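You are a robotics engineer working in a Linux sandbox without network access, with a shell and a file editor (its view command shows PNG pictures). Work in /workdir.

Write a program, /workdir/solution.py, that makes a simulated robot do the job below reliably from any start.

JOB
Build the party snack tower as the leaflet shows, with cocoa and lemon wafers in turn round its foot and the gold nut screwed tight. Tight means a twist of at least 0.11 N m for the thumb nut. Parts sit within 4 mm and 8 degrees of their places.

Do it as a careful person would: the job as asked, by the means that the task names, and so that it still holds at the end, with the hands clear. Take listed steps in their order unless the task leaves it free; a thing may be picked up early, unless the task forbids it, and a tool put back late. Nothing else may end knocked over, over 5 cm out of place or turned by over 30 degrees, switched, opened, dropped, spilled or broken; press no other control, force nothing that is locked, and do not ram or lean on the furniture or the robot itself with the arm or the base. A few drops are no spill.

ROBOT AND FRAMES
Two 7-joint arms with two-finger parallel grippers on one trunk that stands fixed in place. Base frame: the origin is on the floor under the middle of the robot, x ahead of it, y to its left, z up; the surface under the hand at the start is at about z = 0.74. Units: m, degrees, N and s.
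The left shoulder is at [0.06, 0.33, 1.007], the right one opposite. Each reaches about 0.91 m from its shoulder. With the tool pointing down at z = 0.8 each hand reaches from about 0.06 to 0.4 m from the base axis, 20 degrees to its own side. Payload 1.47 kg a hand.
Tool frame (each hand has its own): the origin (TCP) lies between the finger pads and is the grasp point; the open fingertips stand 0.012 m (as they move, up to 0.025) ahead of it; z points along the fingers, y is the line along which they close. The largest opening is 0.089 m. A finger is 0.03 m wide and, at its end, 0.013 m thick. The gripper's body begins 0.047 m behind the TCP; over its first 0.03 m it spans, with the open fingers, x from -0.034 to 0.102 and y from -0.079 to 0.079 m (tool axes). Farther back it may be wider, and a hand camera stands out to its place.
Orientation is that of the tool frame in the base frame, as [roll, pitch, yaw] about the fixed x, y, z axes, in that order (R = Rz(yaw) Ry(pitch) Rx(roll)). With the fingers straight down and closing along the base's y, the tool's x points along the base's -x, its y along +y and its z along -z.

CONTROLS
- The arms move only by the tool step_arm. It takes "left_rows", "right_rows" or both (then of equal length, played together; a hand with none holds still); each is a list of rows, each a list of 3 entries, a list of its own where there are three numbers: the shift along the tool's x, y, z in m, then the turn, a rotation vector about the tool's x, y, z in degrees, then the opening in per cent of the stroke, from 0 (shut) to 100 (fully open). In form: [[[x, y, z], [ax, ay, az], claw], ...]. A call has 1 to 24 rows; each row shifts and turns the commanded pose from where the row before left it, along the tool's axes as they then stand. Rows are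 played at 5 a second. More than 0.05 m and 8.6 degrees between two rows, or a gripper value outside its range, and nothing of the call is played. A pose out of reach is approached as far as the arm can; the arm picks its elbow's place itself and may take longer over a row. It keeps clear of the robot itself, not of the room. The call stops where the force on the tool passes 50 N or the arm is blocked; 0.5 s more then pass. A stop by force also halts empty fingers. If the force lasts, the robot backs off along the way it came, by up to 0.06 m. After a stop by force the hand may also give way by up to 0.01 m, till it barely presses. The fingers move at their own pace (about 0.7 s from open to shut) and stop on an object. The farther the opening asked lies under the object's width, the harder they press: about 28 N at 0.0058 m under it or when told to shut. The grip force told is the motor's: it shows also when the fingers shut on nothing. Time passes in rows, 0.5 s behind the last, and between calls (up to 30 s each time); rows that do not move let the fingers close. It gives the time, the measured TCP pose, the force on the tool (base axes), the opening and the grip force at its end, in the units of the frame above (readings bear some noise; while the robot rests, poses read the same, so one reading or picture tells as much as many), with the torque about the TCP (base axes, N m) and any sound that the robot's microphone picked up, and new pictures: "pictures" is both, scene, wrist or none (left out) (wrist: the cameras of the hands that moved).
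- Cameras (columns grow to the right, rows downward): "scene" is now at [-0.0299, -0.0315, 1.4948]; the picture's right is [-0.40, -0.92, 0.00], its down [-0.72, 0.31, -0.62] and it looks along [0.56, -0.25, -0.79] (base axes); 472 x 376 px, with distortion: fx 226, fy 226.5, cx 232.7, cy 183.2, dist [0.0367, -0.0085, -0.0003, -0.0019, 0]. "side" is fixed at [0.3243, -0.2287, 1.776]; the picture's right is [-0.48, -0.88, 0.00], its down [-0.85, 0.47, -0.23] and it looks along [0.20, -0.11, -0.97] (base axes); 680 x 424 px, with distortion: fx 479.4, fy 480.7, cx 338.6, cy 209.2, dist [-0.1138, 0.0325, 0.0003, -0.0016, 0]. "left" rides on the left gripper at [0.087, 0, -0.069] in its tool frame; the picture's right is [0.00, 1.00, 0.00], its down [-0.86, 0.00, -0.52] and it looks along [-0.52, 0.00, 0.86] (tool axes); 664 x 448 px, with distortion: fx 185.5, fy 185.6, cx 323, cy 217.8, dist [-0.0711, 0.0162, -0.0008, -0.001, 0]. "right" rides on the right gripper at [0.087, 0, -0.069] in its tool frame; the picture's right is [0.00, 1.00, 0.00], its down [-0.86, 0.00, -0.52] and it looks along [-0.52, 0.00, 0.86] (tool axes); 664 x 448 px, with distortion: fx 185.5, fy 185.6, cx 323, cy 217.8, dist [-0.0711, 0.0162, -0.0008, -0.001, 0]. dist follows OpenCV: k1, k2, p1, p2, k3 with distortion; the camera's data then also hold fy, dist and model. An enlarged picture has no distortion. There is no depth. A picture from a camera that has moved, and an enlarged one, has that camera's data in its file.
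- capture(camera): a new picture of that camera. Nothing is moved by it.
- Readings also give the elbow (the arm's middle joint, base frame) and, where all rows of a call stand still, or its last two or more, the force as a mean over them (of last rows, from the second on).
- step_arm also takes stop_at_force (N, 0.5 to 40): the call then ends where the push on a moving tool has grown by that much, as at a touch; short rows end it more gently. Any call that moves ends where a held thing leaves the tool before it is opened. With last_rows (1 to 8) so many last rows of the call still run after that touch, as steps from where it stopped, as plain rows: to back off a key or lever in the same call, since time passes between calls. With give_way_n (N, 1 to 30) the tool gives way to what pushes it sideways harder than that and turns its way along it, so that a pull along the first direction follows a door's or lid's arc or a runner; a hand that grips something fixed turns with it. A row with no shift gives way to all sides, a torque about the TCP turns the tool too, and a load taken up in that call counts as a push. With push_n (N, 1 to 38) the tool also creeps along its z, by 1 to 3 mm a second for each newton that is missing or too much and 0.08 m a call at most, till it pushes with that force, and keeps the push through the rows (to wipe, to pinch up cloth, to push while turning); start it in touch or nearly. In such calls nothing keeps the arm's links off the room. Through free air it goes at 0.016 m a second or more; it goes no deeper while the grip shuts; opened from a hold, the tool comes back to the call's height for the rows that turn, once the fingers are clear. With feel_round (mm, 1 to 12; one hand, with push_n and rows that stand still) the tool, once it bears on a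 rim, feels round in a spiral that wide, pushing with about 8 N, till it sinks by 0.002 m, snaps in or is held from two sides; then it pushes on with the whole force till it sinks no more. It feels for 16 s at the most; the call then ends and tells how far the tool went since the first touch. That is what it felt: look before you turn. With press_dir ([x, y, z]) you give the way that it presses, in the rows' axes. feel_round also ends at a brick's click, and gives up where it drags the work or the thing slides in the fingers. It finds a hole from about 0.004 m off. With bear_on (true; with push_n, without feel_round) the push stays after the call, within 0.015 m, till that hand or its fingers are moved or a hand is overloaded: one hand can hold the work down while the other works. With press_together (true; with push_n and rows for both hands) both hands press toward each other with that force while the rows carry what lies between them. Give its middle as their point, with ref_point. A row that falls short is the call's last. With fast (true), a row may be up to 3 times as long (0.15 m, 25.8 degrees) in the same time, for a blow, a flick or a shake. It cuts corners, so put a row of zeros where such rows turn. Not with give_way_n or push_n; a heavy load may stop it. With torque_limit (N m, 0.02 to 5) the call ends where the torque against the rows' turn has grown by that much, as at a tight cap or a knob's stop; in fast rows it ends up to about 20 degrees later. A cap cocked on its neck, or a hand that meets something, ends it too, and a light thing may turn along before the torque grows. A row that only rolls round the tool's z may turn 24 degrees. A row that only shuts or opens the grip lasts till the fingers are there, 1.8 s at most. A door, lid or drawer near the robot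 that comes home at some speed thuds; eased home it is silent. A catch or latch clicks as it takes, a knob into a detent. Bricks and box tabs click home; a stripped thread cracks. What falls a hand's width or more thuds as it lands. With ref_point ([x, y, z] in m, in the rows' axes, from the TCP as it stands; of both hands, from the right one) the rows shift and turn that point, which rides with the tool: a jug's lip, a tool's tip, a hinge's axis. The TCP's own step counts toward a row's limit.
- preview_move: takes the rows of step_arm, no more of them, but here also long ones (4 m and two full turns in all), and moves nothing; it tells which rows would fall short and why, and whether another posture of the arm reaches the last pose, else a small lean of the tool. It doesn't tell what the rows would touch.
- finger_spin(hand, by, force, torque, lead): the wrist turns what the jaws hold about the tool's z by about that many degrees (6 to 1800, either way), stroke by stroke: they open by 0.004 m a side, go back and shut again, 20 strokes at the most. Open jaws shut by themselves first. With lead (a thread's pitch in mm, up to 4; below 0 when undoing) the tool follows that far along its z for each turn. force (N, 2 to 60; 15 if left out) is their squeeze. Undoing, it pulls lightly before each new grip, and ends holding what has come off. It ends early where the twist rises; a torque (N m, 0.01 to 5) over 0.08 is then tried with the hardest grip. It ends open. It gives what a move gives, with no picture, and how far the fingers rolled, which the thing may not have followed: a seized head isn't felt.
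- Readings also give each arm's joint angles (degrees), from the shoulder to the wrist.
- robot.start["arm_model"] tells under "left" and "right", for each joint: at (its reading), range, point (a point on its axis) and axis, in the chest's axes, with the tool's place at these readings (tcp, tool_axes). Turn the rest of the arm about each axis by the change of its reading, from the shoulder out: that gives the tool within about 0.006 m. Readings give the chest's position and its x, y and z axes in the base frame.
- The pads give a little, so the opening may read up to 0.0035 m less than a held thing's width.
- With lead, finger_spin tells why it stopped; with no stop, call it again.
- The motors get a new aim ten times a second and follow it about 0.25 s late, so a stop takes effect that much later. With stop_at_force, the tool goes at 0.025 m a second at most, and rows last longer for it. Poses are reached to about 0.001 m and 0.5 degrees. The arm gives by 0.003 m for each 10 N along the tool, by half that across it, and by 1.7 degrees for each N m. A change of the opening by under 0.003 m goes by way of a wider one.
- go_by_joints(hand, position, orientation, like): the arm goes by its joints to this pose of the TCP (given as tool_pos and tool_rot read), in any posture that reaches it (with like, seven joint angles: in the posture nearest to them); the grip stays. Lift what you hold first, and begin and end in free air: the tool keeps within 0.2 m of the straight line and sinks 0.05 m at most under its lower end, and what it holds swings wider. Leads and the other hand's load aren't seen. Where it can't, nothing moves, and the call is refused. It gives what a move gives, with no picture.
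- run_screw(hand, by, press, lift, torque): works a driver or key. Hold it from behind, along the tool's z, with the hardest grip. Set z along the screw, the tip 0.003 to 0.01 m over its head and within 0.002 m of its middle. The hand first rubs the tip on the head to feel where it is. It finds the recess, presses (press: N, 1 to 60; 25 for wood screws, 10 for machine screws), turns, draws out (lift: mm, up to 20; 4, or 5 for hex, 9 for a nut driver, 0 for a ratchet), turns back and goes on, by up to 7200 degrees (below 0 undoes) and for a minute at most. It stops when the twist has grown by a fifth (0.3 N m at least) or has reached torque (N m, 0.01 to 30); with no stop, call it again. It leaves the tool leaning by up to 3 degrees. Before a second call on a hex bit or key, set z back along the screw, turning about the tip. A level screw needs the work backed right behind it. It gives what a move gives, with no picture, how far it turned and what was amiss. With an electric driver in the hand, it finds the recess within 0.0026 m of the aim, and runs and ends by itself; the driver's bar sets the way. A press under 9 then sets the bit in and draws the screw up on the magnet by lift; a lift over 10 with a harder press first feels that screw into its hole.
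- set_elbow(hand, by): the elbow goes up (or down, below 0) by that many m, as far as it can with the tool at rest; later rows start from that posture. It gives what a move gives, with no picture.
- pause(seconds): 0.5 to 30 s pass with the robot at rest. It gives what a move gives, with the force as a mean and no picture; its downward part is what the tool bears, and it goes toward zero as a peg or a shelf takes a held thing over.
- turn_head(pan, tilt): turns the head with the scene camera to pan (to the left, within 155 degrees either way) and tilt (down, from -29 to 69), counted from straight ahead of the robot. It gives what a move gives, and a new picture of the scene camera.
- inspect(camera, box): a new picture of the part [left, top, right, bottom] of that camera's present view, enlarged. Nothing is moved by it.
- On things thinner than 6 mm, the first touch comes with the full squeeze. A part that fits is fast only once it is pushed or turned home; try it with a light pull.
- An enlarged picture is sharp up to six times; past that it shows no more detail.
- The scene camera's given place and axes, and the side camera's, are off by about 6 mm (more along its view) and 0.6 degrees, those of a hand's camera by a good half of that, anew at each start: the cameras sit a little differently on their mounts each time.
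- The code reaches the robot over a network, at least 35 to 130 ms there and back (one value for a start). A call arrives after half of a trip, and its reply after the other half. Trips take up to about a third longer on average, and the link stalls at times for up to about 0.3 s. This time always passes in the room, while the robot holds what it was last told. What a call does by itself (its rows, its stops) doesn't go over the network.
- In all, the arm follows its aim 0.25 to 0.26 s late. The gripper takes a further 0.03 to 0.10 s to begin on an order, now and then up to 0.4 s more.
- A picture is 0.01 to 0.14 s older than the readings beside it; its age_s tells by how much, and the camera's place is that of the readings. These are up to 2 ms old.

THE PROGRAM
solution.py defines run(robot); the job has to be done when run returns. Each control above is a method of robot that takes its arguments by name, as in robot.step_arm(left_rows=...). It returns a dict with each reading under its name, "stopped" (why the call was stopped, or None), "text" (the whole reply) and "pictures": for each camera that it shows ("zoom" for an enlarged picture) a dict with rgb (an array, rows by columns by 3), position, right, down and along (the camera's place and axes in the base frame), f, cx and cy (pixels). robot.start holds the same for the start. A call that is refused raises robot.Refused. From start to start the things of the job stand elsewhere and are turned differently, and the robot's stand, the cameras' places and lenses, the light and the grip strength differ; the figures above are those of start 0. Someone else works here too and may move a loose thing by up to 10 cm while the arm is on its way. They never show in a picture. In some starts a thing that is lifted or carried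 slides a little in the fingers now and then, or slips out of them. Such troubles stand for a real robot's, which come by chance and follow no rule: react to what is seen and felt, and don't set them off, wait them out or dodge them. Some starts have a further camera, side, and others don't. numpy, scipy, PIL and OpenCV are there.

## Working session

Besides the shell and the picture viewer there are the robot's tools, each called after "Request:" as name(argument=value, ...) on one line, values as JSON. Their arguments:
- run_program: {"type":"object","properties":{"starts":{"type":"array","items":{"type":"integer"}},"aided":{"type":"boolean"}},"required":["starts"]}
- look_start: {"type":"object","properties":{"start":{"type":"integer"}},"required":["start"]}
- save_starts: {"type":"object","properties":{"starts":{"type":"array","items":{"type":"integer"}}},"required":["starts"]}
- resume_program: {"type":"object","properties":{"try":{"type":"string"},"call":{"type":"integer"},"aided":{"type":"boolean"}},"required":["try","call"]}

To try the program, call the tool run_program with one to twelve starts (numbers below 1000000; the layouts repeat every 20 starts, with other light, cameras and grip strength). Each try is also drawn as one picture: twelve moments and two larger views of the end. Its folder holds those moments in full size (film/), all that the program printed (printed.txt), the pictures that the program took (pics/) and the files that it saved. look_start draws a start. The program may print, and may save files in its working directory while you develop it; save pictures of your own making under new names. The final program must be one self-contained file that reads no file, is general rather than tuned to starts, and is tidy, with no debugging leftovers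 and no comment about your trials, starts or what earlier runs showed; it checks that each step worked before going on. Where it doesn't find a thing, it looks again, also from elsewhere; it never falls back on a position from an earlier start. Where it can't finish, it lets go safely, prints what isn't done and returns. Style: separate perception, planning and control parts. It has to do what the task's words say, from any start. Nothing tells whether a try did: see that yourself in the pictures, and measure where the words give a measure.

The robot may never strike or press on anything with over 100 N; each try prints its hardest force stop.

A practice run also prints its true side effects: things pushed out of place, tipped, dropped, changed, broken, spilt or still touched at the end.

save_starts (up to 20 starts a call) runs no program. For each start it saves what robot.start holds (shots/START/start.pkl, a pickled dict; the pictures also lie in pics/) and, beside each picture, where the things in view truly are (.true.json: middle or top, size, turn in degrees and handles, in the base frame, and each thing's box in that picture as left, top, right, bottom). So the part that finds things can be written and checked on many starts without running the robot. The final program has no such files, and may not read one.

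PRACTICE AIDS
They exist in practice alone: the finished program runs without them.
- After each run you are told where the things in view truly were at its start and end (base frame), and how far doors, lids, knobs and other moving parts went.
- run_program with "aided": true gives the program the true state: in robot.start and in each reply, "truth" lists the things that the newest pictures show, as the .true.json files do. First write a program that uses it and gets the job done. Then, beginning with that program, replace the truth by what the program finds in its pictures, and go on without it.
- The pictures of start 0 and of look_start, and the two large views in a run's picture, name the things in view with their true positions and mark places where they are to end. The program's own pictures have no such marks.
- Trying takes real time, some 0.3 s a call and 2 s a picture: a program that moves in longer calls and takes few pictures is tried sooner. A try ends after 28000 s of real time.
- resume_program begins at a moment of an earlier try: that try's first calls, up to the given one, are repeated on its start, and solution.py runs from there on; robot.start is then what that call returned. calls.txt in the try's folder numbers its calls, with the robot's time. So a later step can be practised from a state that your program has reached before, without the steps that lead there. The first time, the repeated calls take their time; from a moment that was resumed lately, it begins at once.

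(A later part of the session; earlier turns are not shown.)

Request:
run_program(starts=[39,42,43,44,45,47])

```text
start 39: the program ran to its end; ended at 1186 s after 582 calls; force stops 0; side effects: none; picture: runs/028_start39/film.png
truly, at the start (base frame, m): tower base middle [0.428, -0.155, 0.757], turned -98.0 degrees; six-sided post middle [0.64, -0.385, 0.831], turned -90.0 degrees; cocoa wafer middle [0.435, -0.509, 0.786], turned -138.0 degrees; lemon wafer middle [0.623, -0.084, 0.786], turned 151.0 degrees; cocoa wafer middle [0.443, -0.344, 0.786], turned -170.0 degrees; lemon wafer middle [0.491, -0.536, 0.786], turned -93.0 degrees; cocoa wafer middle [0.463, -0.434, 0.786], turned -75.0 degrees; lemon wafer middle [0.549, -0.455, 0.786], turned -47.0 degrees; upper tier middle [0.644, -0.265, 0.753], turned -92.0 degrees; mint roll middle [0.441, -0.286, 0.775], turned -13.0 degrees; mint roll middle [0.365, -0.468, 0.775], turned -143.0 degrees; mint roll middle [0.693, -0.445, 0.775], turned -153.0 degrees; mint roll middle [0.688, -0.073, 0.775], turned -52.0 degrees; mint roll middle [0.72, -0.534, 0.775], turned 114.0 degrees; mint roll middle [0.382, -0.289, 0.775], turned -118.0 degrees; large gold collar middle [0.435, 0.051, 0.757], turned -83.0 degrees
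truly, at the end (base frame, m): tower base middle [0.426, -0.155, 0.757], turned -98.0 degrees; six-sided post middle [0.426, -0.155, 0.838], turned 82.0 degrees; cocoa wafer middle [0.392, -0.197, 0.798], turned 142.0 degrees; lemon wafer middle [0.372, -0.147, 0.798], turned -98.0 degrees; cocoa wafer middle [0.48, -0.162, 0.798], turned 82.0 degrees; lemon wafer middle [0.46, -0.112, 0.798], turned -38.0 degrees; cocoa wafer middle [0.406, -0.104, 0.798], turned -158.0 degrees; lemon wafer middle [0.445, -0.205, 0.798], turned -158.0 degrees; upper tier middle [0.426, -0.155, 0.9], turned -98.0 degrees; mint roll middle [0.468, -0.16, 0.927], turned 99.0 degrees; mint roll middle [0.401, -0.188, 0.927], turned -149.0 degrees; mint roll middle [0.442, -0.193, 0.927], turned 94.0 degrees; mint roll middle [0.452, -0.122, 0.927], turned 2.0 degrees; mint roll middle [0.384, -0.149, 0.927], turned -105.0 degrees; mint roll middle [0.41, -0.116, 0.927], turned -6.0 degrees; large gold collar middle [0.426, -0.155, 0.769], turned -4.0 degrees
The tower is built and its nut is tight.

start 42: the program ran to its end; ended at 1217 s after 632 calls; force stops 0; side effects: none; picture: runs/028_start42/film.png
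truly, at the start (base frame, m): tower base middle [0.445, -0.145, 0.757], turned -90.0 degrees; six-sided post middle [0.64, -0.385, 0.831], turned -90.0 degrees; cocoa wafer middle [0.322, -0.062, 0.786], turned -83.0 degrees; lemon wafer middle [0.589, -0.093, 0.786], turned 141.0 degrees; cocoa wafer middle [0.532, -0.547, 0.786], turned -62.0 degrees; lemon wafer middle [0.376, -0.547, 0.786], turned 78.0 degrees; cocoa wafer middle [0.537, -0.484, 0.786], turned -92.0 degrees; lemon wafer middle [0.462, -0.529, 0.786], turned 119.0 degrees; upper tier middle [0.538, -0.315, 0.753], turned -87.0 degrees; mint roll middle [0.383, -0.264, 0.775], turned -4.0 degrees; mint roll middle [0.669, -0.178, 0.775], turned -52.0 degrees; mint roll middle [0.421, -0.325, 0.775], turned 163.0 degrees; mint roll middle [0.402, -0.432, 0.775], turned -34.0 degrees; mint roll middle [0.601, -0.444, 0.775], turned -20.0 degrees; mint roll middle [0.406, -0.384, 0.775], turned 39.0 degrees; large gold collar middle [0.411, 0.071, 0.757], turned -90.0 degrees
truly, at the end (base frame, m): tower base middle [0.444, -0.144, 0.757], turned -90.0 degrees; six-sided post middle [0.443, -0.144, 0.838], turned -30.0 degrees; cocoa wafer middle [0.471, -0.191, 0.798], turned -150.0 degrees; lemon wafer middle [0.415, -0.191, 0.798], turned 150.0 degrees; cocoa wafer middle [0.389, -0.143, 0.798], turned -91.0 degrees; lemon wafer middle [0.498, -0.145, 0.798], turned 90.0 degrees; cocoa wafer middle [0.471, -0.098, 0.798], turned 150.0 degrees; lemon wafer middle [0.417, -0.097, 0.798], turned 30.0 degrees; upper tier middle [0.443, -0.144, 0.9], turned 29.0 degrees; mint roll middle [0.422, -0.181, 0.927], turned -156.0 degrees; mint roll middle [0.464, -0.181, 0.927], turned 142.0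 degrees; mint roll middle [0.465, -0.109, 0.927], turned 14.0 degrees; mint roll middle [0.423, -0.108, 0.927], turned -123.0 degrees; mint roll middle [0.402, -0.144, 0.927], turned 158.0 degrees; mint roll middle [0.485, -0.145, 0.927], turned 159.0 degrees; large gold collar middle [0.444, -0.143, 0.769], turned -64.0 degrees
Mishap: the lemon wafer has slipped out of the fingers.
Mishap: the cocoa wafer has slipped out of the fingers.
Mishap: the hand met something on its way to the nut.
The tower is built and its nut is tight.

start 43: the program ran to its end; ended at 1589 s after 713 calls; force stops 0; side effects: none; picture: runs/028_start43/film.png
truly, at the start (base frame, m): tower base middle [0.367, -0.209, 0.757], turned 4.0 degrees; six-sided post middle [0.59, -0.385, 0.831], turned -90.0 degrees; cocoa wafer middle [0.367, -0.558, 0.786], turned 149.0 degrees; lemon wafer middle [0.545, -0.117, 0.786], turned 40.0 degrees; cocoa wafer middle [0.482, -0.409, 0.786], turned 55.0 degrees; lemon wafer middle [0.717, -0.451, 0.786], turned 1.0 degrees; cocoa wafer middle [0.295, -0.529, 0.786], turned -69.0 degrees; lemon wafer middle [0.415, -0.4, 0.786], turned -65.0 degrees; upper tier middle [0.585, -0.255, 0.753], turned -90.0 degrees; mint roll middle [0.545, -0.052, 0.775], turned 129.0 degrees; mint roll middle [0.663, -0.434, 0.775], turned 42.0 degrees; mint roll middle [0.432, -0.334, 0.775], turned -168.0 degrees; mint roll middle [0.445, -0.489, 0.775], turned -55.0 degrees; mint roll middle [0.299, -0.394, 0.775], turned -123.0 degrees; mint roll middle [0.343, -0.346, 0.775], turned 45.0 degrees; large gold collar middle [0.366, 0.05, 0.757], turned -84.0 degrees
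truly, at the end (base frame, m): tower base middle [0.365, -0.209, 0.757], turned 3.0 degrees; six-sided post middle [0.365, -0.209, 0.838], turned 64.0 degrees; cocoa wafer middle [0.414, -0.234, 0.798], turned 64.0 degrees; lemon wafer middle [0.317, -0.185, 0.798], turned -117.0 degrees; cocoa wafer middle [0.362, -0.154, 0.798], turned -177.0 degrees; lemon wafer middle [0.411, -0.179, 0.798], turned -57.0 degrees; cocoa wafer middle [0.32, -0.239, 0.798], turned -57.0 degrees; lemon wafer middle [0.369, -0.262, 0.798], turned 3.0 degrees; upper tier middle [0.365, -0.209, 0.9], turned 7.0 degrees; mint roll middle [0.399, -0.183, 0.927], turned 136.0 degrees; mint roll middle [0.36, -0.168, 0.927], turned -86.0 degrees; mint roll middle [0.404, -0.225, 0.927], turned 36.0 degrees; mint roll middle [0.331, -0.234, 0.927], turned 163.0 degrees; mint roll middle [0.327, -0.192, 0.927], turned -175.0 degrees; mint roll middle [0.37, -0.25, 0.927], turned 47.0 degrees; large gold collar middle [0.366, -0.209, 0.769], turned -2.0 degrees
Mishap: the large collar has slipped out of the fingers.
Mishap: no mint roll is to be found.
Mishap: things have been moved.
The tower is built and its nut is tight.

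start 44: the program ran to its end; ended at 1368 s after 654 calls; force stops 0; side effects: none; picture: runs/028_start44/film.png
truly, at the start (base frame, m): tower base middle [0.395, -0.195, 0.757], turned -90.0 degrees; six-sided post middle [0.59, -0.435, 0.831], turned -90.0 degrees; cocoa wafer middle [0.543, -0.463, 0.786], turned 48.0 degrees; lemon wafer middle [0.373, -0.528, 0.786], turned 152.0 degrees; cocoa wafer middle [0.401, -0.614, 0.786], turned 37.0 degrees; lemon wafer middle [0.362, -0.428, 0.786], turned -100.0 degrees; cocoa wafer middle [0.682, -0.522, 0.786], turned 21.0 degrees; lemon wafer middle [0.424, -0.392, 0.786], turned 161.0 degrees; upper tier middle [0.57, -0.295, 0.753], turned -87.0 degrees; mint roll middle [0.441, -0.547, 0.775], turned 86.0 degrees; mint roll middle [0.287, -0.189, 0.775], turned 92.0 degrees; mint roll middle [0.375, -0.342, 0.775], turned 147.0 degrees; mint roll middle [0.522, -0.586, 0.775], turned 76.0 degrees; mint roll middle [0.411, -0.455, 0.775], turned -82.0 degrees; mint roll middle [0.467, -0.337, 0.775], turned 113.0 degrees; large gold collar middle [0.386, 0.024, 0.757], turned -92.0 degrees
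truly, at the end (base frame, m): tower base middle [0.393, -0.197, 0.757], turned -90.0 degrees; six-sided post middle [0.393, -0.197, 0.838], turned -30.0 degrees; cocoa wafer middle [0.447, -0.197, 0.798], turned -90.0 degrees; lemon wafer middle [0.42, -0.242, 0.798], turned -150.0 degrees; cocoa wafer middle [0.365, -0.15, 0.798], turned -150.0 degrees; lemon wafer middle [0.338, -0.196, 0.798], turned -90.0 degrees; cocoa wafer middle [0.366, -0.243, 0.798], turned -30.0 degrees; lemon wafer middle [0.421, -0.15, 0.798], turned -30.0 degrees; upper tier middle [0.393, -0.196, 0.9], turned -150.0 degrees; mint roll middle [0.372, -0.232, 0.927], turned -34.0 degrees; mint roll middle [0.435, -0.197, 0.927], turned -27.0 degrees; mint roll middle [0.351, -0.196, 0.927], turned 146.0 degrees; mint roll middle [0.414, -0.233, 0.927], turned -14.0 degrees; mint roll middle [0.414, -0.16, 0.927], turned -38.0 degrees; mint roll middle [0.372, -0.16, 0.927], turned -37.0 degrees; large gold collar middle [0.392, -0.196, 0.769], turned 173.0 degrees
Mishap: the large collar has slipped out of the fingers.
Mishap: the large collar does not go in.
The tower is built and its nut is tight.

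start 45: the program ran to its end; ended at 1174 s after 607 calls; force stops 0; side effects: none; picture: runs/028_start45/film.png
truly, at the start (base frame, m): tower base middle [0.395, -0.145, 0.757], turned -90.0 degrees; six-sided post middle [0.59, -0.385, 0.831], turned -90.0 degrees; cocoa wafer middle [0.524, -0.383, 0.786], turned -80.0 degrees; lemon wafer middle [0.4, -0.387, 0.786], turned -165.0 degrees; cocoa wafer middle [0.401, -0.533, 0.786], turned -173.0 degrees; lemon wafer middle [0.438, -0.583, 0.786], turned -165.0 degrees; cocoa wafer middle [0.35, -0.49, 0.786], turned 75.0 degrees; lemon wafer middle [0.461, -0.409, 0.786], turned -172.0 degrees; upper tier middle [0.567, -0.246, 0.753], turned -96.0 degrees; mint roll middle [0.513, -0.498, 0.775], turned -108.0 degrees; mint roll middle [0.369, -0.267, 0.775], turned -65.0 degrees; mint roll middle [0.615, -0.14, 0.775], turned -19.0 degrees; mint roll middle [0.396, -0.337, 0.775], turned 150.0 degrees; mint roll middle [0.33, -0.398, 0.775], turned 34.0 degrees; mint roll middle [0.457, -0.341, 0.775], turned 58.0 degrees; large gold collar middle [0.372, 0.055, 0.757], turned 179.0 degrees
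truly, at the end (base frame, m): tower base middle [0.394, -0.145, 0.757], turned -90.0 degrees; six-sided post middle [0.394, -0.145, 0.838], turned 90.0 degrees; cocoa wafer middle [0.367, -0.098, 0.798], turned 30.0 degrees; lemon wafer middle [0.34, -0.146, 0.798], turned -90.0 degrees; cocoa wafer middle [0.449, -0.145, 0.798], turned 90.0 degrees; lemon wafer middle [0.422, -0.193, 0.798], turned -150.0 degrees; cocoa wafer middle [0.366, -0.192, 0.798], turned 150.0 degrees; lemon wafer middle [0.421, -0.098, 0.798], turned 150.0 degrees; upper tier middle [0.394, -0.145, 0.9], turned 90.0 degrees; mint roll middle [0.416, -0.182, 0.927], turned 177.0 degrees; mint roll middle [0.373, -0.181, 0.927], turned 113.0 degrees; mint roll middle [0.416, -0.109, 0.927], turned 117.0 degrees; mint roll middle [0.436, -0.145, 0.927], turned 61.0 degrees; mint roll middle [0.373, -0.109, 0.927], turned 84.0 degrees; mint roll middle [0.352, -0.145, 0.927], turned -152.0 degrees; large gold collar middle [0.394, -0.145, 0.769], turned 116.0 degrees
Mishap: the large collar does not go in.
The tower is built and its nut is tight.

start 47: the program ran to its end; ended at 1180 s after 580 calls; force stops 0; side effects: none; picture: runs/028_start47/film.png
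truly, at the start (base frame, m): tower base middle [0.395, -0.195, 0.757], turned -90.0 degrees; six-sided post middle [0.59, -0.435, 0.831], turned -90.0 degrees; cocoa wafer middle [0.449, -0.495, 0.786], turned 24.0 degrees; lemon wafer middle [0.484, -0.407, 0.786], turned 117.0 degrees; cocoa wafer middle [0.643, -0.524, 0.786], turned -104.0 degrees; lemon wafer middle [0.474, -0.324, 0.786], turned -8.0 degrees; cocoa wafer middle [0.338, -0.332, 0.786], turned 79.0 degrees; lemon wafer middle [0.374, -0.409, 0.786], turned -49.0 degrees; upper tier middle [0.584, -0.313, 0.753], turned -87.0 degrees; mint roll middle [0.611, -0.152, 0.775], turned 45.0 degrees; mint roll middle [0.534, -0.45, 0.775], turned 163.0 degrees; mint roll middle [0.274, -0.081, 0.775], turned -23.0 degrees; mint roll middle [0.493, -0.603, 0.775], turned 26.0 degrees; mint roll middle [0.503, -0.514, 0.775], turned 156.0 degrees; mint roll middle [0.439, -0.434, 0.775], turned 5.0 degrees; large gold collar middle [0.409, -0.004, 0.757], turned -90.0 degrees
truly, at the end (base frame, m): tower base middle [0.393, -0.196, 0.757], turned -90.0 degrees; six-sided post middle [0.392, -0.196, 0.838], turned -30.0 degrees; cocoa wafer middle [0.366, -0.15, 0.798], turned 30.0 degrees; lemon wafer middle [0.419, -0.244, 0.798], turned -150.0 degrees; cocoa wafer middle [0.366, -0.243, 0.798], turned -30.0 degrees; lemon wafer middle [0.42, -0.149, 0.798], turned -30.0 degrees; cocoa wafer middle [0.447, -0.197, 0.798], turned -90.0 degrees; lemon wafer middle [0.338, -0.196, 0.798], turned -90.0 degrees; upper tier middle [0.392, -0.196, 0.9], turned -89.0 degrees; mint roll middle [0.35, -0.196, 0.927], turned 91.0 degrees; mint roll middle [0.414, -0.232, 0.927], turned -49.0 degrees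; mint roll middle [0.413, -0.16, 0.927], turned 36.0 degrees; mint roll middle [0.372, -0.232, 0.927], turned 86.0 degrees; mint roll middle [0.435, -0.196, 0.927], turned -28.0 degrees; mint roll middle [0.371, -0.16, 0.927], turned 93.0 degrees; large gold collar middle [0.392, -0.197, 0.769], turned -153.0 degrees
The tower is built and its nut is tight.
```

```bash
cd /workdir; cat tools/lg.sh; for s in 42 43 44 45; do echo == $s; grep -n 'MISHAP\|FOUND\|LAY\|RAKE\|INSERT.*False\|EXAM.*False\|not seen\|heard: th\|STOCK' runs/028_start$s/log.txt | cut -c1-150; done
```

```text
#!/bin/bash
# summary of a run's log
for r in "$@"; do echo "== $r"; grep -E '^(CAL|STOCK|PICK|INSERT|EXAM|MISHAP|FOUND|LAY|RAKE|DROPTEST|GIVEUP|END|Trace|NUT|[A-Za-z]*Error)|   load' /workdir/runs/$r/log.txt | sed -E 's/ wafer//; s/^   //' | cut -c1-130; done
== 42
56:STOCK missing [] 40s
236:  #160 t292 go_by z1.0494 e[0.3 0.3 0.2] r F[-0.2, -0.7, -0.3] Tz0.01 w0.0000 STOP heard: thud | stopped (right hand): the held thing left the too
237:MISHAP #160 the lemon wafer has slipped out of the fingers
249:FOUND lemon wafer (581.0 -193.1 739.2 y71.8 t0.0)86 2
250:STOCK missing [] 4s
299:MISHAP #198 the cocoa wafer has slipped out of the fingers
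311:FOUND cocoa wafer (532.6 -547.1 739.2 y118.1 t0.0)72 2
312:STOCK missing [] 4s
487:MISHAP #324 the hand met something on its way to the nut
499:FOUND nut (371.4 -327.2 739.2 y-0.7 t0.0)73 2
500:STOCK missing [] 1s
570:EXAM nut False [0.8 1.7 3.8] tilt 0.7
899:EXAM star False [-3.2 0.3 7.1] tilt 1.9
== 43
56:STOCK missing [] 45s
368:MISHAP #250 the large collar has slipped out of the fingers
383:EXAM large collar not seen
395:FOUND large collar (373.8 -313.0 793.5 y142.0 t44.1)69 2
399:FOUND mint roll (417.7 -313.1 740.8 y-43.3 t14.6)60 2
400:STOCK missing [] 50s
423:FOUND large collar (373.5 -312.7 794.7 y140.0 t44.1)73 8
427:FOUND mint roll 8
428:STOCK missing ['mint roll'] 59s
440:FOUND mint roll (699.1 -290.9 739.4 y55.2 t0.0)43 4
441:STOCK missing [] 38s
459:FOUND mint roll 7
460:STOCK missing ['mint roll'] 41s
478:FOUND mint roll 8
479:STOCK missing ['mint roll'] 38s
497:FOUND mint roll (875.8 -427.6 747.4 y-40.5 t51.5)43 8
498:STOCK missing [] 39s
503:FOUND mint roll 8
504:STOCK missing ['mint roll'] 38s
522:FOUND mint roll 8
523:STOCK missing ['mint roll'] 41s
867:MISHAP #578 no mint roll is to be found
889:EXAM mint roll not seen
901:FOUND mint roll (364.5 -297.6 739.4 y-0.7 t0.0)64 2
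902:STOCK missing [] 1s
912:MISHAP #600 things have been moved
936:EXAM mint roll not seen
949:FOUND mint roll (355.3 -303.7 749.2 y83.2 t90.0)82 2
950:STOCK missing [] 7s
== 44
56:STOCK missing [] 41s
353:MISHAP #237 the large collar has slipped out of the fingers
367:EXAM large collar not seen
379:FOUND large collar (505.5 -69.4 763.3 y149.2 t19.8)60 2
380:STOCK missing [] 21s
394:FOUND large collar (504.2 -71.0 765.9 y176.3 t20.8)80 5
395:STOCK missing [] 24s
425:INSERT large collar False calls 4 [-1.0 -4.9 60.3]
426:MISHAP #282 the large collar does not go in
469:EXAM upper tier not seen
478:STOCK missing [] 1s
584:EXAM nut False [1.5 0.1 3.6] tilt 0.7
866:EXAM small collar False [-0.1 0.1 2.5] tilt 3.3
929:EXAM star False [-2.5 0.0 6.9] tilt 2.2
== 45
56:STOCK missing [] 39s
372:INSERT large collar False calls 6 [-1.0 5.5 59.0]
373:MISHAP #251 the large collar does not go in
416:EXAM upper tier not seen
425:STOCK missing [] 1s
542:EXAM nut False [1.7 -0.2 3.7] tilt 0.8
```

```bash
cd /workdir; cat > tools/ends.py <<'EOF'
import cv2, glob, sys, numpy as np
ims=[]
for r in sys.argv[1:]:
    f=sorted(glob.glob('runs/%s/pics/*zoom*.png'%r))
    for g in f[-4:-2]:
        im=cv2.resize(cv2.imread(g),(480,324),interpolation=cv2.INTER_AREA); cv2.putText(im,r,(5,20),0,0.6,(0,255,0),2); ims.append(im)
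while len(ims)%4: ims.append(ims[0]*0)
cv2.imwrite('view/a.png',np.vstack([np.hstack(ims[i:i+4]) for i in range(0,len(ims),4)]))
EOF
ls runs/028_start39/pics | tail -8; python3 tools/ends.py 028_start39 028_start42 028_start43 028_start44 028_start45 028_start47
```

```text
623_zoom.json
623_zoom.png
627_zoom.json
627_zoom.png
630_zoom.json
630_zoom.png
633_zoom.json
633_zoom.png
```

View /workdir/view/a.png

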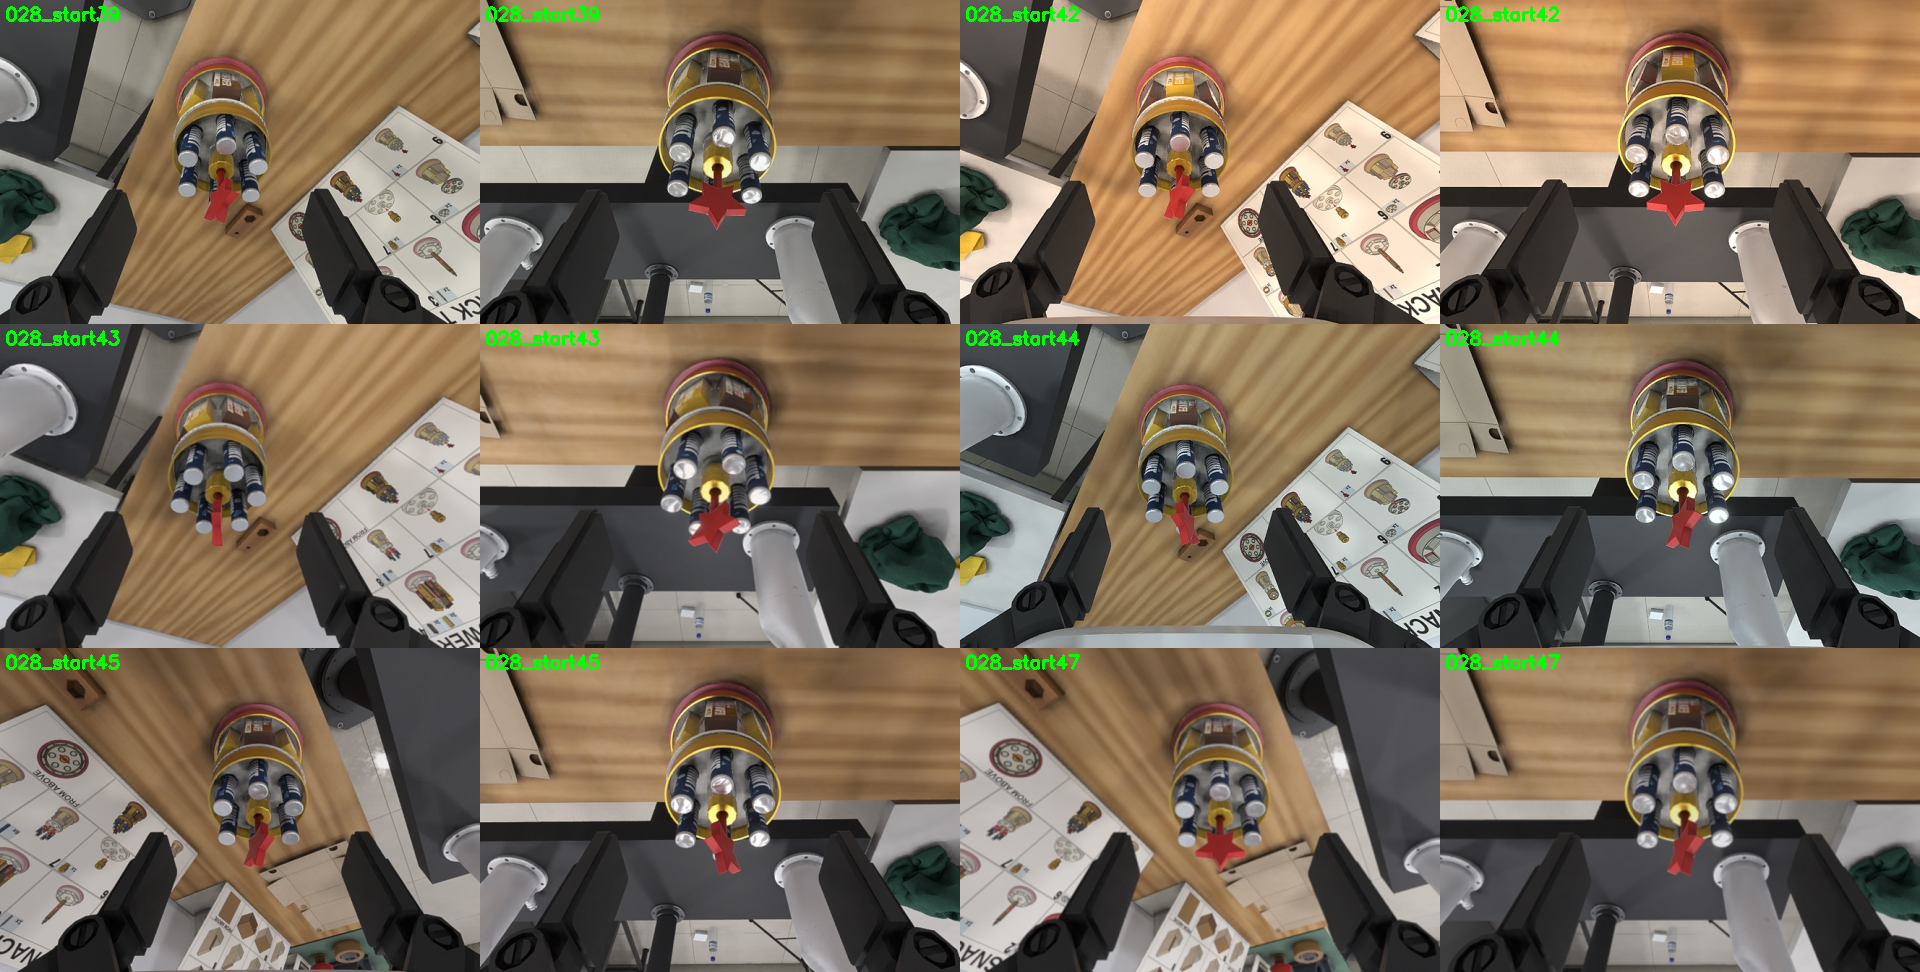

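```bash
cd /workdir; sed -n '340,384p' runs/028_start45/log.txt | cut -c1-170; echo ======; sed -n '396,450p' runs/028_start44/log.txt | cut -c1-170
```

```text
PICK large collar (372.8 55.1 739.5 y-0.4 t0.0) tool (365.3 130.5 788.7 y179.6 t161.0) w 0.002 True
  #228 t413 go_by z0.8742 e[0.2 0.2 -0.0] r F[0.7, 0.2, -0.2] Tz0.00 w0.0470 
  #229 t414 step_1 z0.8741 e[0.2 0.2 -0.1] r[0.1 0.2 0.1] F[0.3, -0.3, 0.6] Tz-0.03 w0.0151 
  #230 t415 pause z0.8742 e[0.2 0.2 -0.0] r[0.1 0.2 0.1] F[0.2, -0.4, -0.4] Tz-0.04 w0.0151 
  look #231 f289
   check lar:85(0.4) sma:--(0.0)
  #232 t416 step_1 z0.8742 e[0.3 -0.1 0.0] r[0.1 0.2 0.1] F[-0.1, 0.6, 0.5] Tz-0.03 w0.0151 
  #233 t421 step_18 z0.7880 e[0.2 -0.0 -0.7] r[-0.1 -0.4 0.2] F[0.1, 0.3, -0.4] Tz-0.01 w0.0151 
  #234 t422 step_1 z0.7880 e[0.2 -0.0 -0.7] r[-0.3 -0.4 -0.3] F[0.0, -0.1, -0.4] Tz-0.02 w0.0032 
STATE 234 t422
  #235 t424 step_7 z0.8678 e[-0.1 -0.3 -0.9] r[0.2 -0.3 -0.0] F[0.3, 0.4, -1.0] Tz0.02 w0.0032 
  #236 t426 go_by z1.1530 e[-0.3 1.1 -0.8] r F[-0.3, -1.2, -0.6] Tz0.02 w0.0032 
  #237 t432 step_24 z1.0339 e[1.0 -1.0 0.1] r[-0.2 -0.1 -0.2] F[0.6, 0.1, -0.2] Tz-0.02 w0.0032 
  #238 t434 step_6 z1.0047 e[0.6 -0.3 0.9] r[-0.2 -0.1 -0.2] F[-0.4, -0.3, -0.3] Tz-0.01 w0.0032 
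  #239 t435 pause z1.0049 e[0.6 -0.2 1.1] r[-0.2 -0.1 -0.2] F[0.7, 0.9, -0.2] Tz-0.01 w0.0032 
  look #240 f246
   load 83 moved [0.6 0.4 -1.2] [-1.1 -0.4 0.0]
   tower 55 (395.4 -145.3 739.7 y30.5 t0.0) moved [-0.1 -0.3 0.5] lean [0.1 0.1 0.1]
  #241 t439 step_5 z1.0550 e[0.3 0.5 0.1] r[0.0 0.0 0.0] F[-0.8, 0.2, 0.7] Tz-0.02 w0.0032 
  #242 t440 go_by z0.9603 e[-0.5 0.1 -0.2] r F[-0.3, 0.0, -0.1] Tz-0.01 w0.0032 
  #243 t444 step_16 z0.8809 e[-1.5 0.0 0.4] r[-0.0 -0.1 0.0] F[-0.4, -0.4, 0.2] Tz-0.01 w0.0032 
  #244 t444 pause z0.8811 e[-1.5 0.1 0.6] r[-0.0 -0.1 0.0] F[-0.2, -0.7, -0.9] Tz0.01 w0.0032 
  look #245 f301
   load 76 moved [0.2 -0.1 0.4] [0.0 -0.1 0.2]
   tower 52 (395.5 -145.2 739.6 y30.6 t0.0) moved [0.1 0.1 0.4] lean [0.1 0.1 -0.2]
SEAT (395.5 -145.2 751.6 y-62.1 t0.0) tool (457.5 -104.0 800.9 y117.7 t160.5)
  #246 t448 step_3 z0.8809 e[1.3 0.3 0.0] r[-0.0 -0.0 -0.1] F[0.4, 1.4, 0.9] Tz-0.02 w0.0032 
  #247 t449 pause z0.8810 e[1.0 0.3 0.1] r[-0.0 -0.0 -0.1] F[0.3, 0.3, -0.9] Tz-0.01 w0.0032 
  #248 t450 step_1 z0.8809 e[-0.4 -0.4 0.0] r[-0.0 -0.0 -0.1] F[-0.4, 0.3, -0.3] Tz0.00 w0.0032 
  #249 t451 pause z0.8808 e[-0.2 -0.4 -0.1] r[-0.0 -0.0 -0.1] F[-1.0, 0.9, -0.4] Tz0.03 w0.0032 
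  #250 t454 step_13 z0.8590 e[0.1 1.2 3.1] r[-0.0 -0.0 -0.1] F[0.1, 0.8, 0.8] Tz-0.01 w0.0032 STOP 
  #251 t455 step_1 z0.8599 e[-0.3 -0.3 -0.1] r[0.0 0.0 0.0] F[-0.3, 0.7, -0.1] Tz0.01 w0.0032 
INSERT large collar False calls 6 [-1.0 5.5 59.0]
MISHAP #251 the large collar does not go in
STATE 251 t455
  #252 t457 step_10 z0.9693 e[0.1 -0.4 -0.7] r[0.0 -0.0 0.4] F[-0.1, 0.5, -0.4] Tz-0.01 w0.0032 
  #253 t459 go_by z1.0299 e[0.4 -0.2 0.1] r F[-0.3, 0.1, 0.2] Tz0.01 w0.0032 
  #254 t460 step_5 z1.0054 e[0.1 -0.1 0.6] r[0.1 0.2 -0.0] F[0.6, 0.6, -0.2] Tz-0.01 w0.0032 
  #255 t461 pause z1.0054 e[-0.0 -0.2 0.6] r[0.1 0.2 -0.0] F[0.6, 0.3, -0.7] Tz0.04 w0.0032 
  look #256 f246
   load 84 moved [-0.1 -0.0 -0.1] [0.1 0.1 0.1]
   tower 54 (395.4 -145.4 739.6 y30.5 t0.0) moved [-0.1 -0.2 0.4] lean [0.2 -0.1 0.2]
  #257 t465 step_5 z1.0554 e[0.1 0.8 -0.0] r[-0.0 0.0 -0.1] F[-0.5, -0.1, -1.0] Tz0.03 w0.0032 
  #258 t466 go_by z0.9610 e[-0.6 0.3 0.3] r F[-0.9, 0.4, -0.8] Tz0.00 w0.0032 
  #259 t470 step_16 z0.8808 e[-1.2 0.4 0.1] r[0.1 0.1 -0.0] F[-0.1, 0.0, 0.3] Tz-0.03 w0.0032 
======
STATE 262 t496
PICK large collar (504.2 -71.0 765.9 y176.3 t20.8) tool (497.5 1.5 819.3 y177.5 t176.1) w 0.002 True
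  #263 t527 go_by z0.8747 e[-0.3 -0.1 -0.2] r F[0.4, -0.4, -0.8] Tz0.00 w0.0887 
  #264 t528 step_1 z0.8748 e[-0.3 -0.1 -0.1] r[-0.1 -0.0 -0.0] F[-0.4, -0.1, -0.3] Tz0.00 w0.0143 
  #265 t530 pause z0.8748 e[-0.3 -0.1 -0.1] r[-0.1 -0.0 -0.0] F[0.4, 0.7, -0.6] Tz0.00 w0.0143 
  look #266 f294
   check sma:--(0.0) nut:76(0.5) lar:89(0.3)
  #267 t531 step_1 z0.8756 e[0.1 0.3 0.8] r[-0.1 -0.1 0.1] F[0.0, -0.7, -0.1] Tz0.00 w0.0143 
  #268 t534 step_12 z0.8197 e[-0.3 -0.1 0.4] r[-0.1 0.0 0.2] F[0.1, 0.5, 0.4] Tz0.00 w0.0143 
  #269 t535 step_1 z0.8196 e[-0.4 -0.2 0.3] r[-0.1 0.0 0.1] F[-0.5, 0.0, 0.1] Tz0.00 w0.0032 
STATE 269 t535
  #270 t539 step_16 z1.0097 e[-0.6 -0.3 0.4] r[-0.1 0.0 0.1] F[0.6, 0.1, -0.4] Tz0.00 w0.0032 
  #271 t541 go_by z1.0533 e[-0.6 0.4 -0.4] r F[-0.4, 0.1, -0.4] Tz-0.02 w0.0032 
  #272 t544 step_11 z1.0034 e[-0.2 -1.0 -0.3] r[0.1 -0.0 -0.1] F[-0.4, -0.4, -0.5] Tz-0.04 w0.0032 
  #273 t545 pause z1.0038 e[0.0 -0.9 0.1] r[0.2 -0.0 -0.2] F[-0.4, -0.5, 0.8] Tz0.01 w0.0032 
  look #274 f245
   load 89 moved [-1.0 -0.1 -3.0] [-2.5 -0.1 0.5]
   tower 61 (394.4 -194.9 738.6 y30.0 t0.0) moved [-0.7 0.5 0.0] lean [0.0 -0.1 -0.6]
  #275 t548 go_by z0.9902 e[-0.0 0.2 -0.2] r F[-0.4, 0.6, 0.0] Tz-0.03 w0.0032 
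  #276 t553 step_22 z0.8813 e[-0.2 0.3 0.9] r[-0.0 0.1 0.1] F[0.2, 0.0, -0.9] Tz-0.02 w0.0032 
  #277 t554 pause z0.8815 e[-0.1 0.4 1.1] r[-0.0 0.1 0.1] F[0.3, 0.4, -0.3] Tz0.01 w0.0032 
  look #278 f311
   load 90 moved [0.1 -0.1 -0.5] [-0.5 -0.0 -0.1]
   tower 58 (395.0 -194.9 738.6 y29.8 t0.0) moved [0.6 0.0 0.0] lean [0.0 0.2 0.1]
SEAT (395.0 -194.9 750.6 y122.5 t0.0) tool (460.6 -161.8 800.7 y122.1 t160.9)
  #279 t557 step_2 z0.8803 e[-0.2 -0.3 -0.4] r[0.0 0.0 -0.2] F[-1.1, 0.1, 0.1] Tz0.01 w0.0032 
  #280 t558 pause z0.8805 e[-0.2 -0.4 -0.2] r[-0.1 -0.1 -0.2] F[-0.2, -0.7, -0.6] Tz-0.03 w0.0032 
  #281 t562 step_13 z0.8603 e[0.2 -0.5 4.6] r[-0.1 0.0 -0.1] F[1.0, -0.9, -0.4] Tz-0.02 w0.0032 STOP 
  #282 t562 step_1 z0.8611 e[-0.3 -0.2 -0.2] r[0.0 0.0 -0.1] F[0.3, 0.0, -0.1] Tz0.02 w0.0032 
INSERT large collar False calls 4 [-1.0 -4.9 60.3]
MISHAP #282 the large collar does not go in
STATE 282 t562
  #283 t565 step_10 z0.9709 e[-0.5 1.2 -0.4] r[0.5 0.1 0.1] F[0.4, 0.2, 0.2] Tz0.02 w0.0032 
  #284 t566 go_by z1.0295 e[0.1 -0.6 0.2] r F[-0.2, -0.2, -0.5] Tz-0.01 w0.0032 
  #285 t568 step_5 z1.0040 e[0.5 -0.2 -0.3] r[-0.0 0.0 -0.0] F[0.2, 0.2, -0.5] Tz0.03 w0.0032 
  #286 t569 pause z1.0043 e[0.6 -0.3 -0.0] r[-0.0 -0.1 -0.0] F[0.6, 0.2, -0.1] Tz0.04 w0.0032 
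  look #287 f245
   load 91 moved [0.8 -0.1 -0.1] [0.0 -0.0 -0.5]
   tower 60 (394.4 -194.8 738.5 y30.0 t0.0) moved [-0.6 0.1 -0.1] lean [0.2 0.1 0.2]
  #288 t573 step_5 z1.0548 e[0.0 -0.1 0.5] r[0.0 0.0 0.0] F[0.7, 1.1, -0.4] Tz-0.02 w0.0032 
  #289 t574 go_by z0.9604 e[0.2 0.4 -0.0] r F[-0.2, -0.2, 0.4] Tz-0.04 w0.0032 
  #290 t578 step_16 z0.8810 e[0.8 0.1 0.6] r[-0.2 0.1 0.0] F[1.0, -0.1, -0.2] Tz0.01 w0.0032 
  #291 t579 pause z0.8812 e[0.9 -0.0 0.8] r[-0.2 0.1 0.0] F[-0.3, -0.4, -0.4] Tz0.00 w0.0032 
  look #292 f308
   load 88 moved [-0.3 -0.2 -0.1] [-0.1 0.0 0.1]
   tower 59 (394.6 -194.7 738.4 y30.0 t0.0) moved [0.2 0.1 -0.1] lean [0.2 0.1 0.3]
SEAT (394.6 -194.7 750.4 y122.7 t0.0) tool (460.2 -161.3 800.4 y122.7 t160.9)
  #293 t582 step_2 z0.8797 e[-0.6 -0.4 -0.7] r[0.2 -0.2 0.1] F[0.5, 1.0, -0.2] Tz-0.01 w0.0032 
  #294 t583 pause z0.8800 e[-0.6 -0.4 -0.4] r[0.2 -0.2 0.1] F[0.0, -0.3, 0.0] Tz-0.01 w0.0032 
  #295 t586 step_13 z0.8561 e[0.6 1.0 0.7] r[0.2 -0.2 0.1] F[-0.6, -0.1, -0.6] Tz-0.03 w0.0032 
  #296 t588 step_7 z0.8425 e[0.7 1.0 0.1] r[-0.2 0.0 -0.1] F[0.4, 0.3, -1.1] Tz-0.02 w0.0032 
INSERT large collar True calls 4 [0.5 -2.1 41.9]
  #297 t590 step_1 z0.8432 e[0.5 0.9 0.8] r[0.1 0.1 0.1] F[-0.8, -0.1, 0.6] Tz0.01 w0.0069 
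  #298 t593 step_14 z0.9520 e[1.1 0.2 -0.4] r[0.1 0.1 0.1] F[-0.7, -0.1, 0.4] Tz-0.01 w0.0069 
  #299 t594 pause z0.9519 e[1.1 0.4 -0.5] r[0.1 0.1 0.0] F[-1.0, -0.3, 0.5] Tz-0.01 w0.0069 
```

```bash
cd /workdir; sed -n '470,515p' runs/028_start42/log.txt | cut -c1-170; echo =====; sed -n '350,368p;524,560p;900,913p' runs/028_start43/log.txt | cut -c1-170
```

```text
  #314 t556 step_9 z0.9991 e[-0.3 -1.5 0.2] r[0.1 -0.2 0.1] F[0.0, -0.8, -0.6] Tz0.00 w0.0388 
  #315 t557 pause z0.9995 e[-0.6 -1.5 0.6] r[0.1 -0.2 0.0] F[0.0, 0.5, -0.1] Tz0.01 w0.0388 
  look #316 f278
   tower 52 (443.1 -144.9 739.4 y-30.4 t0.0) moved [-0.1 -0.3 0.2] lean [-0.0 -0.2 0.8]
   fits upper tier 67 31 21 (442.8 -144.6 886.7 y-29.6 t0.3)
EXAM upper tier True [-0.0 -0.0 -0.0] tilt 0.1
STATE 316 t557
PICK nut (372.2 -326.7 739.6 y-0.6 t0.0) tool (372.2 -326.7 781.3 y-150.6 t180.0) w 0.03 True
  #317 t561 go_by z0.8992 e[-0.2 -0.2 -0.0] r F[0.4, 0.6, -0.4] Tz-0.01 w0.0388 
  #318 t562 step_6 z0.8729 e[-0.5 0.6 -1.3] r[-0.2 0.2 -0.0] F[-0.3, -0.6, -0.5] Tz0.00 w0.0388 
  #319 t563 step_1 z0.8730 e[-0.1 0.6 -1.2] r[0.1 0.0 0.0] F[-0.3, 0.0, -0.1] Tz0.01 w0.0429 
  #320 t564 pause z0.8730 e[-0.1 0.6 -1.2] r[0.1 -0.0 -0.1] F[-1.1, 0.8, -0.6] Tz0.03 w0.0429 
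  look #321 f245
   check min:80(0.3) min:73(0.6) min:71(0.5) min:77(0.8) nut:75(0.7)
  #322 t566 step_1 z0.8730 e[0.3 -0.5 0.0] r[0.1 0.0 0.0] F[0.0, -0.1, 0.7] Tz-0.02 w0.0429 
  #323 t570 step_19 z0.7877 e[1.2 -0.6 6.4] r[0.3 -0.2 0.1] F[-0.8, 0.8, 1.4] Tz0.02 w0.0428 STOP 
  #324 t574 step_13 z0.8877 e[-1.2 -0.3 0.0] r[-0.3 0.3 -0.0] F[0.6, -0.1, 0.1] Tz0.00 w0.0428 
MISHAP #324 the hand met something on its way to the nut
STATE 324 t574
  #325 t578 go_by z1.0245 e[0.0 0.6 -0.1] r F[-1.0, 0.4, 0.4] Tz0.00 w0.0428 
  #326 t579 step_1 z1.0245 e[0.0 0.5 -0.1] r[0.1 -0.0 -0.1] F[0.7, -0.4, -0.2] Tz0.00 w0.0883 
  #327 t580 pause z1.0245 e[0.0 0.5 -0.1] r[0.1 -0.0 -0.1] F[0.4, -0.6, -0.2] Tz0.01 w0.0883 
  look #328 f258
  #329 t582 go_by z1.0245 e[-0.3 1.1 -0.1] r F[-0.6, 0.0, -1.1] Tz-0.01 w0.0883 
  #330 t583 pause z1.0243 e[0.0 -0.1 -0.3] r[-0.1 0.0 -0.1] F[-0.2, 0.8, 0.2] Tz0.01 w0.0883 
  look #331 f258
   tower 58 (442.9 -145.1 739.6 y-30.4 t0.0) moved [-0.2 -0.2 0.3] lean [-0.0 -0.2 0.8]
   check sma:84(0.4) min:78(0.6) min:78(0.3) min:72(0.5) min:73(0.8) min:65(0.7) min:69(0.5) hol:75(0.5) sta:77(0.5)
   fits nut 73 (371.4 -327.2 739.2 y-0.7 t0.0)
FOUND nut (371.4 -327.2 739.2 y-0.7 t0.0)73 2
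STOCK missing [] 1s
STATE 331 t583
PICK nut (371.4 -327.2 739.2 y-0.7 t0.0) tool (371.4 -327.2 781.0 y-135.7 t180.0) w 0.03 True
  #332 t588 go_by z0.8738 e[-0.1 -0.3 -0.4] r F[0.6, -0.3, 0.3] Tz0.04 w0.0883 
  #333 t589 step_1 z0.8739 e[0.1 0.2 -0.3] r[-0.1 0.2 -0.1] F[-0.6, -0.1, 0.1] Tz-0.04 w0.0426 
  #334 t590 pause z0.8739 e[0.1 0.2 -0.3] r[-0.1 0.2 -0.1] F[-1.2, -0.1, -0.3] Tz-0.04 w0.0426 
  look #335 f244
   check min:84(0.6) min:70(0.3) min:79(0.4) min:67(0.4) nut:75(0.4)
  #336 t592 step_1 z0.8750 e[-0.9 0.1 1.1] r[-0.1 0.2 -0.1] F[0.0, 0.0, 0.1] Tz-0.01 w0.0426 
  #337 t596 step_19 z0.7799 e[0.2 1.0 -1.1] r[-0.0 -0.4 -0.1] F[-1.0, -0.3, 0.1] Tz0.00 w0.0426 
  #338 t597 step_1 z0.7800 e[0.1 1.0 -1.0] r[-0.0 -0.4 -0.1] F[1.2, 0.9, 0.3] Tz0.02 w0.0300 
STATE 338 t597
  #339 t600 step_10 z0.8906 e[-0.2 -1.0 -0.4] r[-0.0 -0.4 -0.1] F[0.0, -0.1, -0.4] Tz0.02 w0.0300 
  #340 t604 go_by z0.9959 e[0.0 0.3 0.3] r F[0.5, -0.1, -0.7] Tz0.00 w0.0300 
  #341 t605 pause z0.9958 e[0.0 0.3 0.2] r[-0.0 0.3 0.0] F[0.1, 0.3, -0.6] Tz-0.02 w0.0300 
  look #342 f244
=====
  #237 t437 step_1 z0.8743 e[-0.1 -0.2 -0.1] r[0.3 0.1 0.2] F[0.1, 0.2, -0.3] Tz-0.01 w0.0149 
  #238 t438 pause z0.8743 e[-0.1 -0.2 -0.1] r[0.3 0.1 0.2] F[0.0, -1.0, -0.1] Tz-0.01 w0.0149 
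  look #239 f289
   check lar:73(0.9) sma:--(0.0)
  #240 t439 step_1 z0.8743 e[0.7 0.1 0.0] r[-0.4 0.0 -0.2] F[0.5, 0.0, -0.6] Tz0.03 w0.0149 
  #241 t443 step_18 z0.7885 e[1.0 0.2 -0.5] r[-0.3 0.0 -0.2] F[-0.9, 0.1, -0.5] Tz-0.01 w0.0149 
  #242 t445 step_1 z0.7886 e[0.9 0.3 -0.4] r[-0.4 0.0 -0.2] F[0.0, -0.6, 0.3] Tz0.00 w0.0032 
STATE 242 t445
  #243 t446 step_3 z0.8145 e[0.1 0.8 0.5] r[-0.4 0.0 -0.2] F[0.6, -0.9, -0.1] Tz-0.02 w0.0032 
  #244 t448 go_by z1.1542 e[-0.8 0.1 -0.0] r F[-0.2, -0.1, -0.9] Tz-0.01 w0.0018 
  #245 t454 step_24 z1.0352 e[-0.2 -0.9 1.0] r[-0.2 -0.0 0.2] F[0.3, 0.3, -0.2] Tz-0.01 w0.0018 
  #246 t456 step_6 z1.0059 e[-0.7 -1.3 1.7] r[-0.2 -0.0 0.2] F[-0.5, 0.0, 0.3] Tz0.00 w0.0018 
  #247 t457 pause z1.0060 e[-0.6 -1.1 1.8] r[-0.2 -0.0 0.2] F[-0.2, 1.2, 0.9] Tz0.03 w0.0018 
  look #248 f246
   load 82 moved [6.6 -1.2 -0.7] [-3.4 -3.1 -2.0]
   tower 59 (367.3 -208.6 740.0 y3.8 t0.0) moved [0.3 -0.0 0.6] lean [0.1 -0.2 0.2]
  #249 t460 step_5 z1.0566 e[-1.5 1.2 0.6] r[0.5 -0.1 -0.3] F[-0.8, 0.3, -0.7] Tz0.01 w0.0018 
  #250 t461 go_by z0.9359 e[-0.1 0.8 0.5] r F[1.2, -0.1, -0.3] Tz0.01 w0.0011 
MISHAP #250 the large collar has slipped out of the fingers
STATE 340 t770
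PICK large collar (373.6 -312.5 794.7 y140.0 t44.1) tool (423.1 -372.7 840.3 y62.5 t154.8) w 0.002 True
  #341 t804 go_by z0.9720 e[0.7 -0.6 -0.2] r F[0.4, -0.1, -0.2] Tz0.00 w0.0884 
  #342 t807 step_11 z0.9228 e[-0.2 -0.7 0.6] r[0.0 0.1 0.2] F[0.2, 0.4, -0.2] Tz0.01 w0.0884 
  #343 t808 step_1 z0.9227 e[-0.3 -0.5 0.5] r[0.0 0.1 0.2] F[0.0, 0.1, -0.3] Tz-0.03 w0.0150 
  #344 t810 pause z0.9227 e[-0.3 -0.5 0.5] r[0.0 0.1 0.2] F[-0.2, -0.4, 0.3] Tz-0.01 w0.0150 
  look #345 f248
   check min:72(0.2) min:73(0.3) min:69(0.3) lar:75(0.2)
  #346 t811 step_1 z0.9226 e[0.6 1.0 -0.1] r[0.1 0.1 0.1] F[0.9, 0.1, 0.3] Tz-0.01 w0.0150 
  #347 t815 step_17 z0.8395 e[0.9 0.8 -0.8] r[0.1 0.1 0.1] F[-0.8, 0.8, -1.2] Tz0.01 w0.0150 
  #348 t816 step_1 z0.8393 e[0.7 0.7 -1.0] r[0.1 0.1 0.1] F[0.0, 0.4, 0.5] Tz0.00 w0.0033 
STATE 348 t816
  #349 t819 step_10 z0.9507 e[-0.7 1.1 0.4] r[0.0 0.1 0.2] F[-0.4, -0.6, 0.7] Tz-0.01 w0.0033 
  #350 t821 go_by z1.0285 e[0.4 0.1 -0.1] r F[0.3, -0.6, -0.2] Tz0.00 w0.0033 
  #351 t823 step_5 z1.0037 e[-0.3 -0.6 0.1] r[-0.1 -0.1 0.0] F[0.0, -0.1, 0.3] Tz0.00 w0.0033 
  #352 t824 pause z1.0040 e[-0.2 -0.5 0.4] r[-0.1 -0.0 0.0] F[0.6, 0.4, 0.3] Tz-0.01 w0.0033 
  look #353 f246
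   load 77 moved [1.5 -0.5 -3.3] [-2.7 0.4 -1.0]
   tower 54 (367.4 -208.8 739.4 y3.5 t0.0) moved [0.3 -0.2 0.0] lean [0.1 -0.3 0.6]
  #354 t828 step_5 z1.0542 e[0.3 -0.4 0.2] r[0.0 0.0 0.0] F[0.7, 0.4, -0.8] Tz0.00 w0.0033 
  #355 t829 go_by z0.9304 e[0.7 0.3 0.7] r F[0.0, 0.0, -0.4] Tz-0.01 w0.0033 
  #356 t832 step_11 z0.8794 e[0.1 0.7 -0.3] r[0.1 -0.2 -0.1] F[0.7, 0.3, -0.1] Tz0.01 w0.0033 
  #357 t833 pause z0.8796 e[0.3 0.5 -0.1] r[-0.0 -0.2 -0.1] F[0.0, -0.1, -0.5] Tz-0.01 w0.0033 
  look #358 f334
   load 79 moved [-0.2 0.1 -0.1] [-0.2 -0.1 0.1]
   tower 53 (367.4 -208.8 739.5 y3.6 t0.0) moved [0.0 -0.0 0.1] lean [0.0 -0.2 0.3]
SEAT (367.4 -208.8 751.5 y165.9 t0.0) tool (440.7 -199.9 799.8 y91.8 t161.1)
  #359 t836 step_2 z0.8796 e[-0.6 -0.3 -0.2] r[0.3 -0.0 0.0] F[-0.1, 0.2, -0.1] Tz0.00 w0.0033 
  #360 t837 pause z0.8797 e[-0.8 -0.2 -0.1] r[0.2 -0.0 0.0] F[0.3, 0.1, -0.2] Tz-0.01 w0.0033 
  #361 t840 step_13 z0.8556 e[0.5 -1.5 0.8] r[-0.3 0.3 0.2] F[-0.1, -0.2, -1.1] Tz-0.01 w0.0033 
  #362 t842 step_7 z0.8431 e[0.3 -0.1 1.3] r[-0.3 0.3 0.2] F[-0.3, -0.3, -0.7] Tz0.03 w0.0033 
INSERT large collar True calls 4 [-1.3 -0.7 42.8]
  #363 t843 step_1 z0.8435 e[0.7 0.1 1.7] r[-0.4 0.3 0.3] F[-0.9, 0.0, 0.0] Tz0.01 w0.0054 
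  #364 t847 step_14 z0.9511 e[-0.1 0.7 -0.7] r[-0.4 0.3 0.3] F[-0.5, -0.1, -0.2] Tz0.04 w0.0054 
  #365 t848 pause z0.9511 e[-0.2 0.9 -0.7] r[-0.4 0.3 0.3] F[0.6, 0.3, 0.5] Tz0.02 w0.0054 
  look #366 f395
   tower 55 (365.9 -208.5 739.8 y3.8 t0.0) moved [-1.5 0.4 0.4] lean [-0.6 0.5 3.4]
   fits mint roll 64 57 13 13 13 (364.5 -297.6 739.4 y-0.7 t0.0)
FOUND mint roll (364.5 -297.6 739.4 y-0.7 t0.0)64 2
STOCK missing [] 1s
STATE 594 t1356
PICK mint roll (364.5 -297.6 739.4 y-0.7 t0.0) tool (364.4 -305.1 811.5 y-90.7 t150.0) w 0.02 True
  #595 t1362 go_by z1.0245 e[-0.0 -0.6 0.1] r F[-0.8, 0.8, -0.6] Tz-0.01 w0.0886 
  #596 t1367 step_24 z0.9048 e[0.3 -0.5 0.4] r[-0.0 -0.0 -0.0] F[1.2, -0.1, 0.4] Tz-0.02 w0.0886 
  #597 t1369 step_6 z0.8740 e[-0.1 -0.6 -0.4] r[-0.0 -0.0 -0.0] F[0.1, -0.5, 0.3] Tz0.02 w0.0886 
  #598 t1371 step_1 z0.8742 e[-0.0 -0.7 -0.2] r[0.1 -0.0 -0.0] F[-0.2, 0.1, 0.2] Tz0.00 w0.0331 
  #599 t1372 pause z0.8741 e[-0.0 -0.7 -0.3] r[0.1 -0.0 -0.0] F[-0.1, 0.5, 0.6] Tz0.00 w0.0331 
  look #600 f244
   check min:17(0.0)
MISHAP #600 things have been moved
STATE 600 t1372
```

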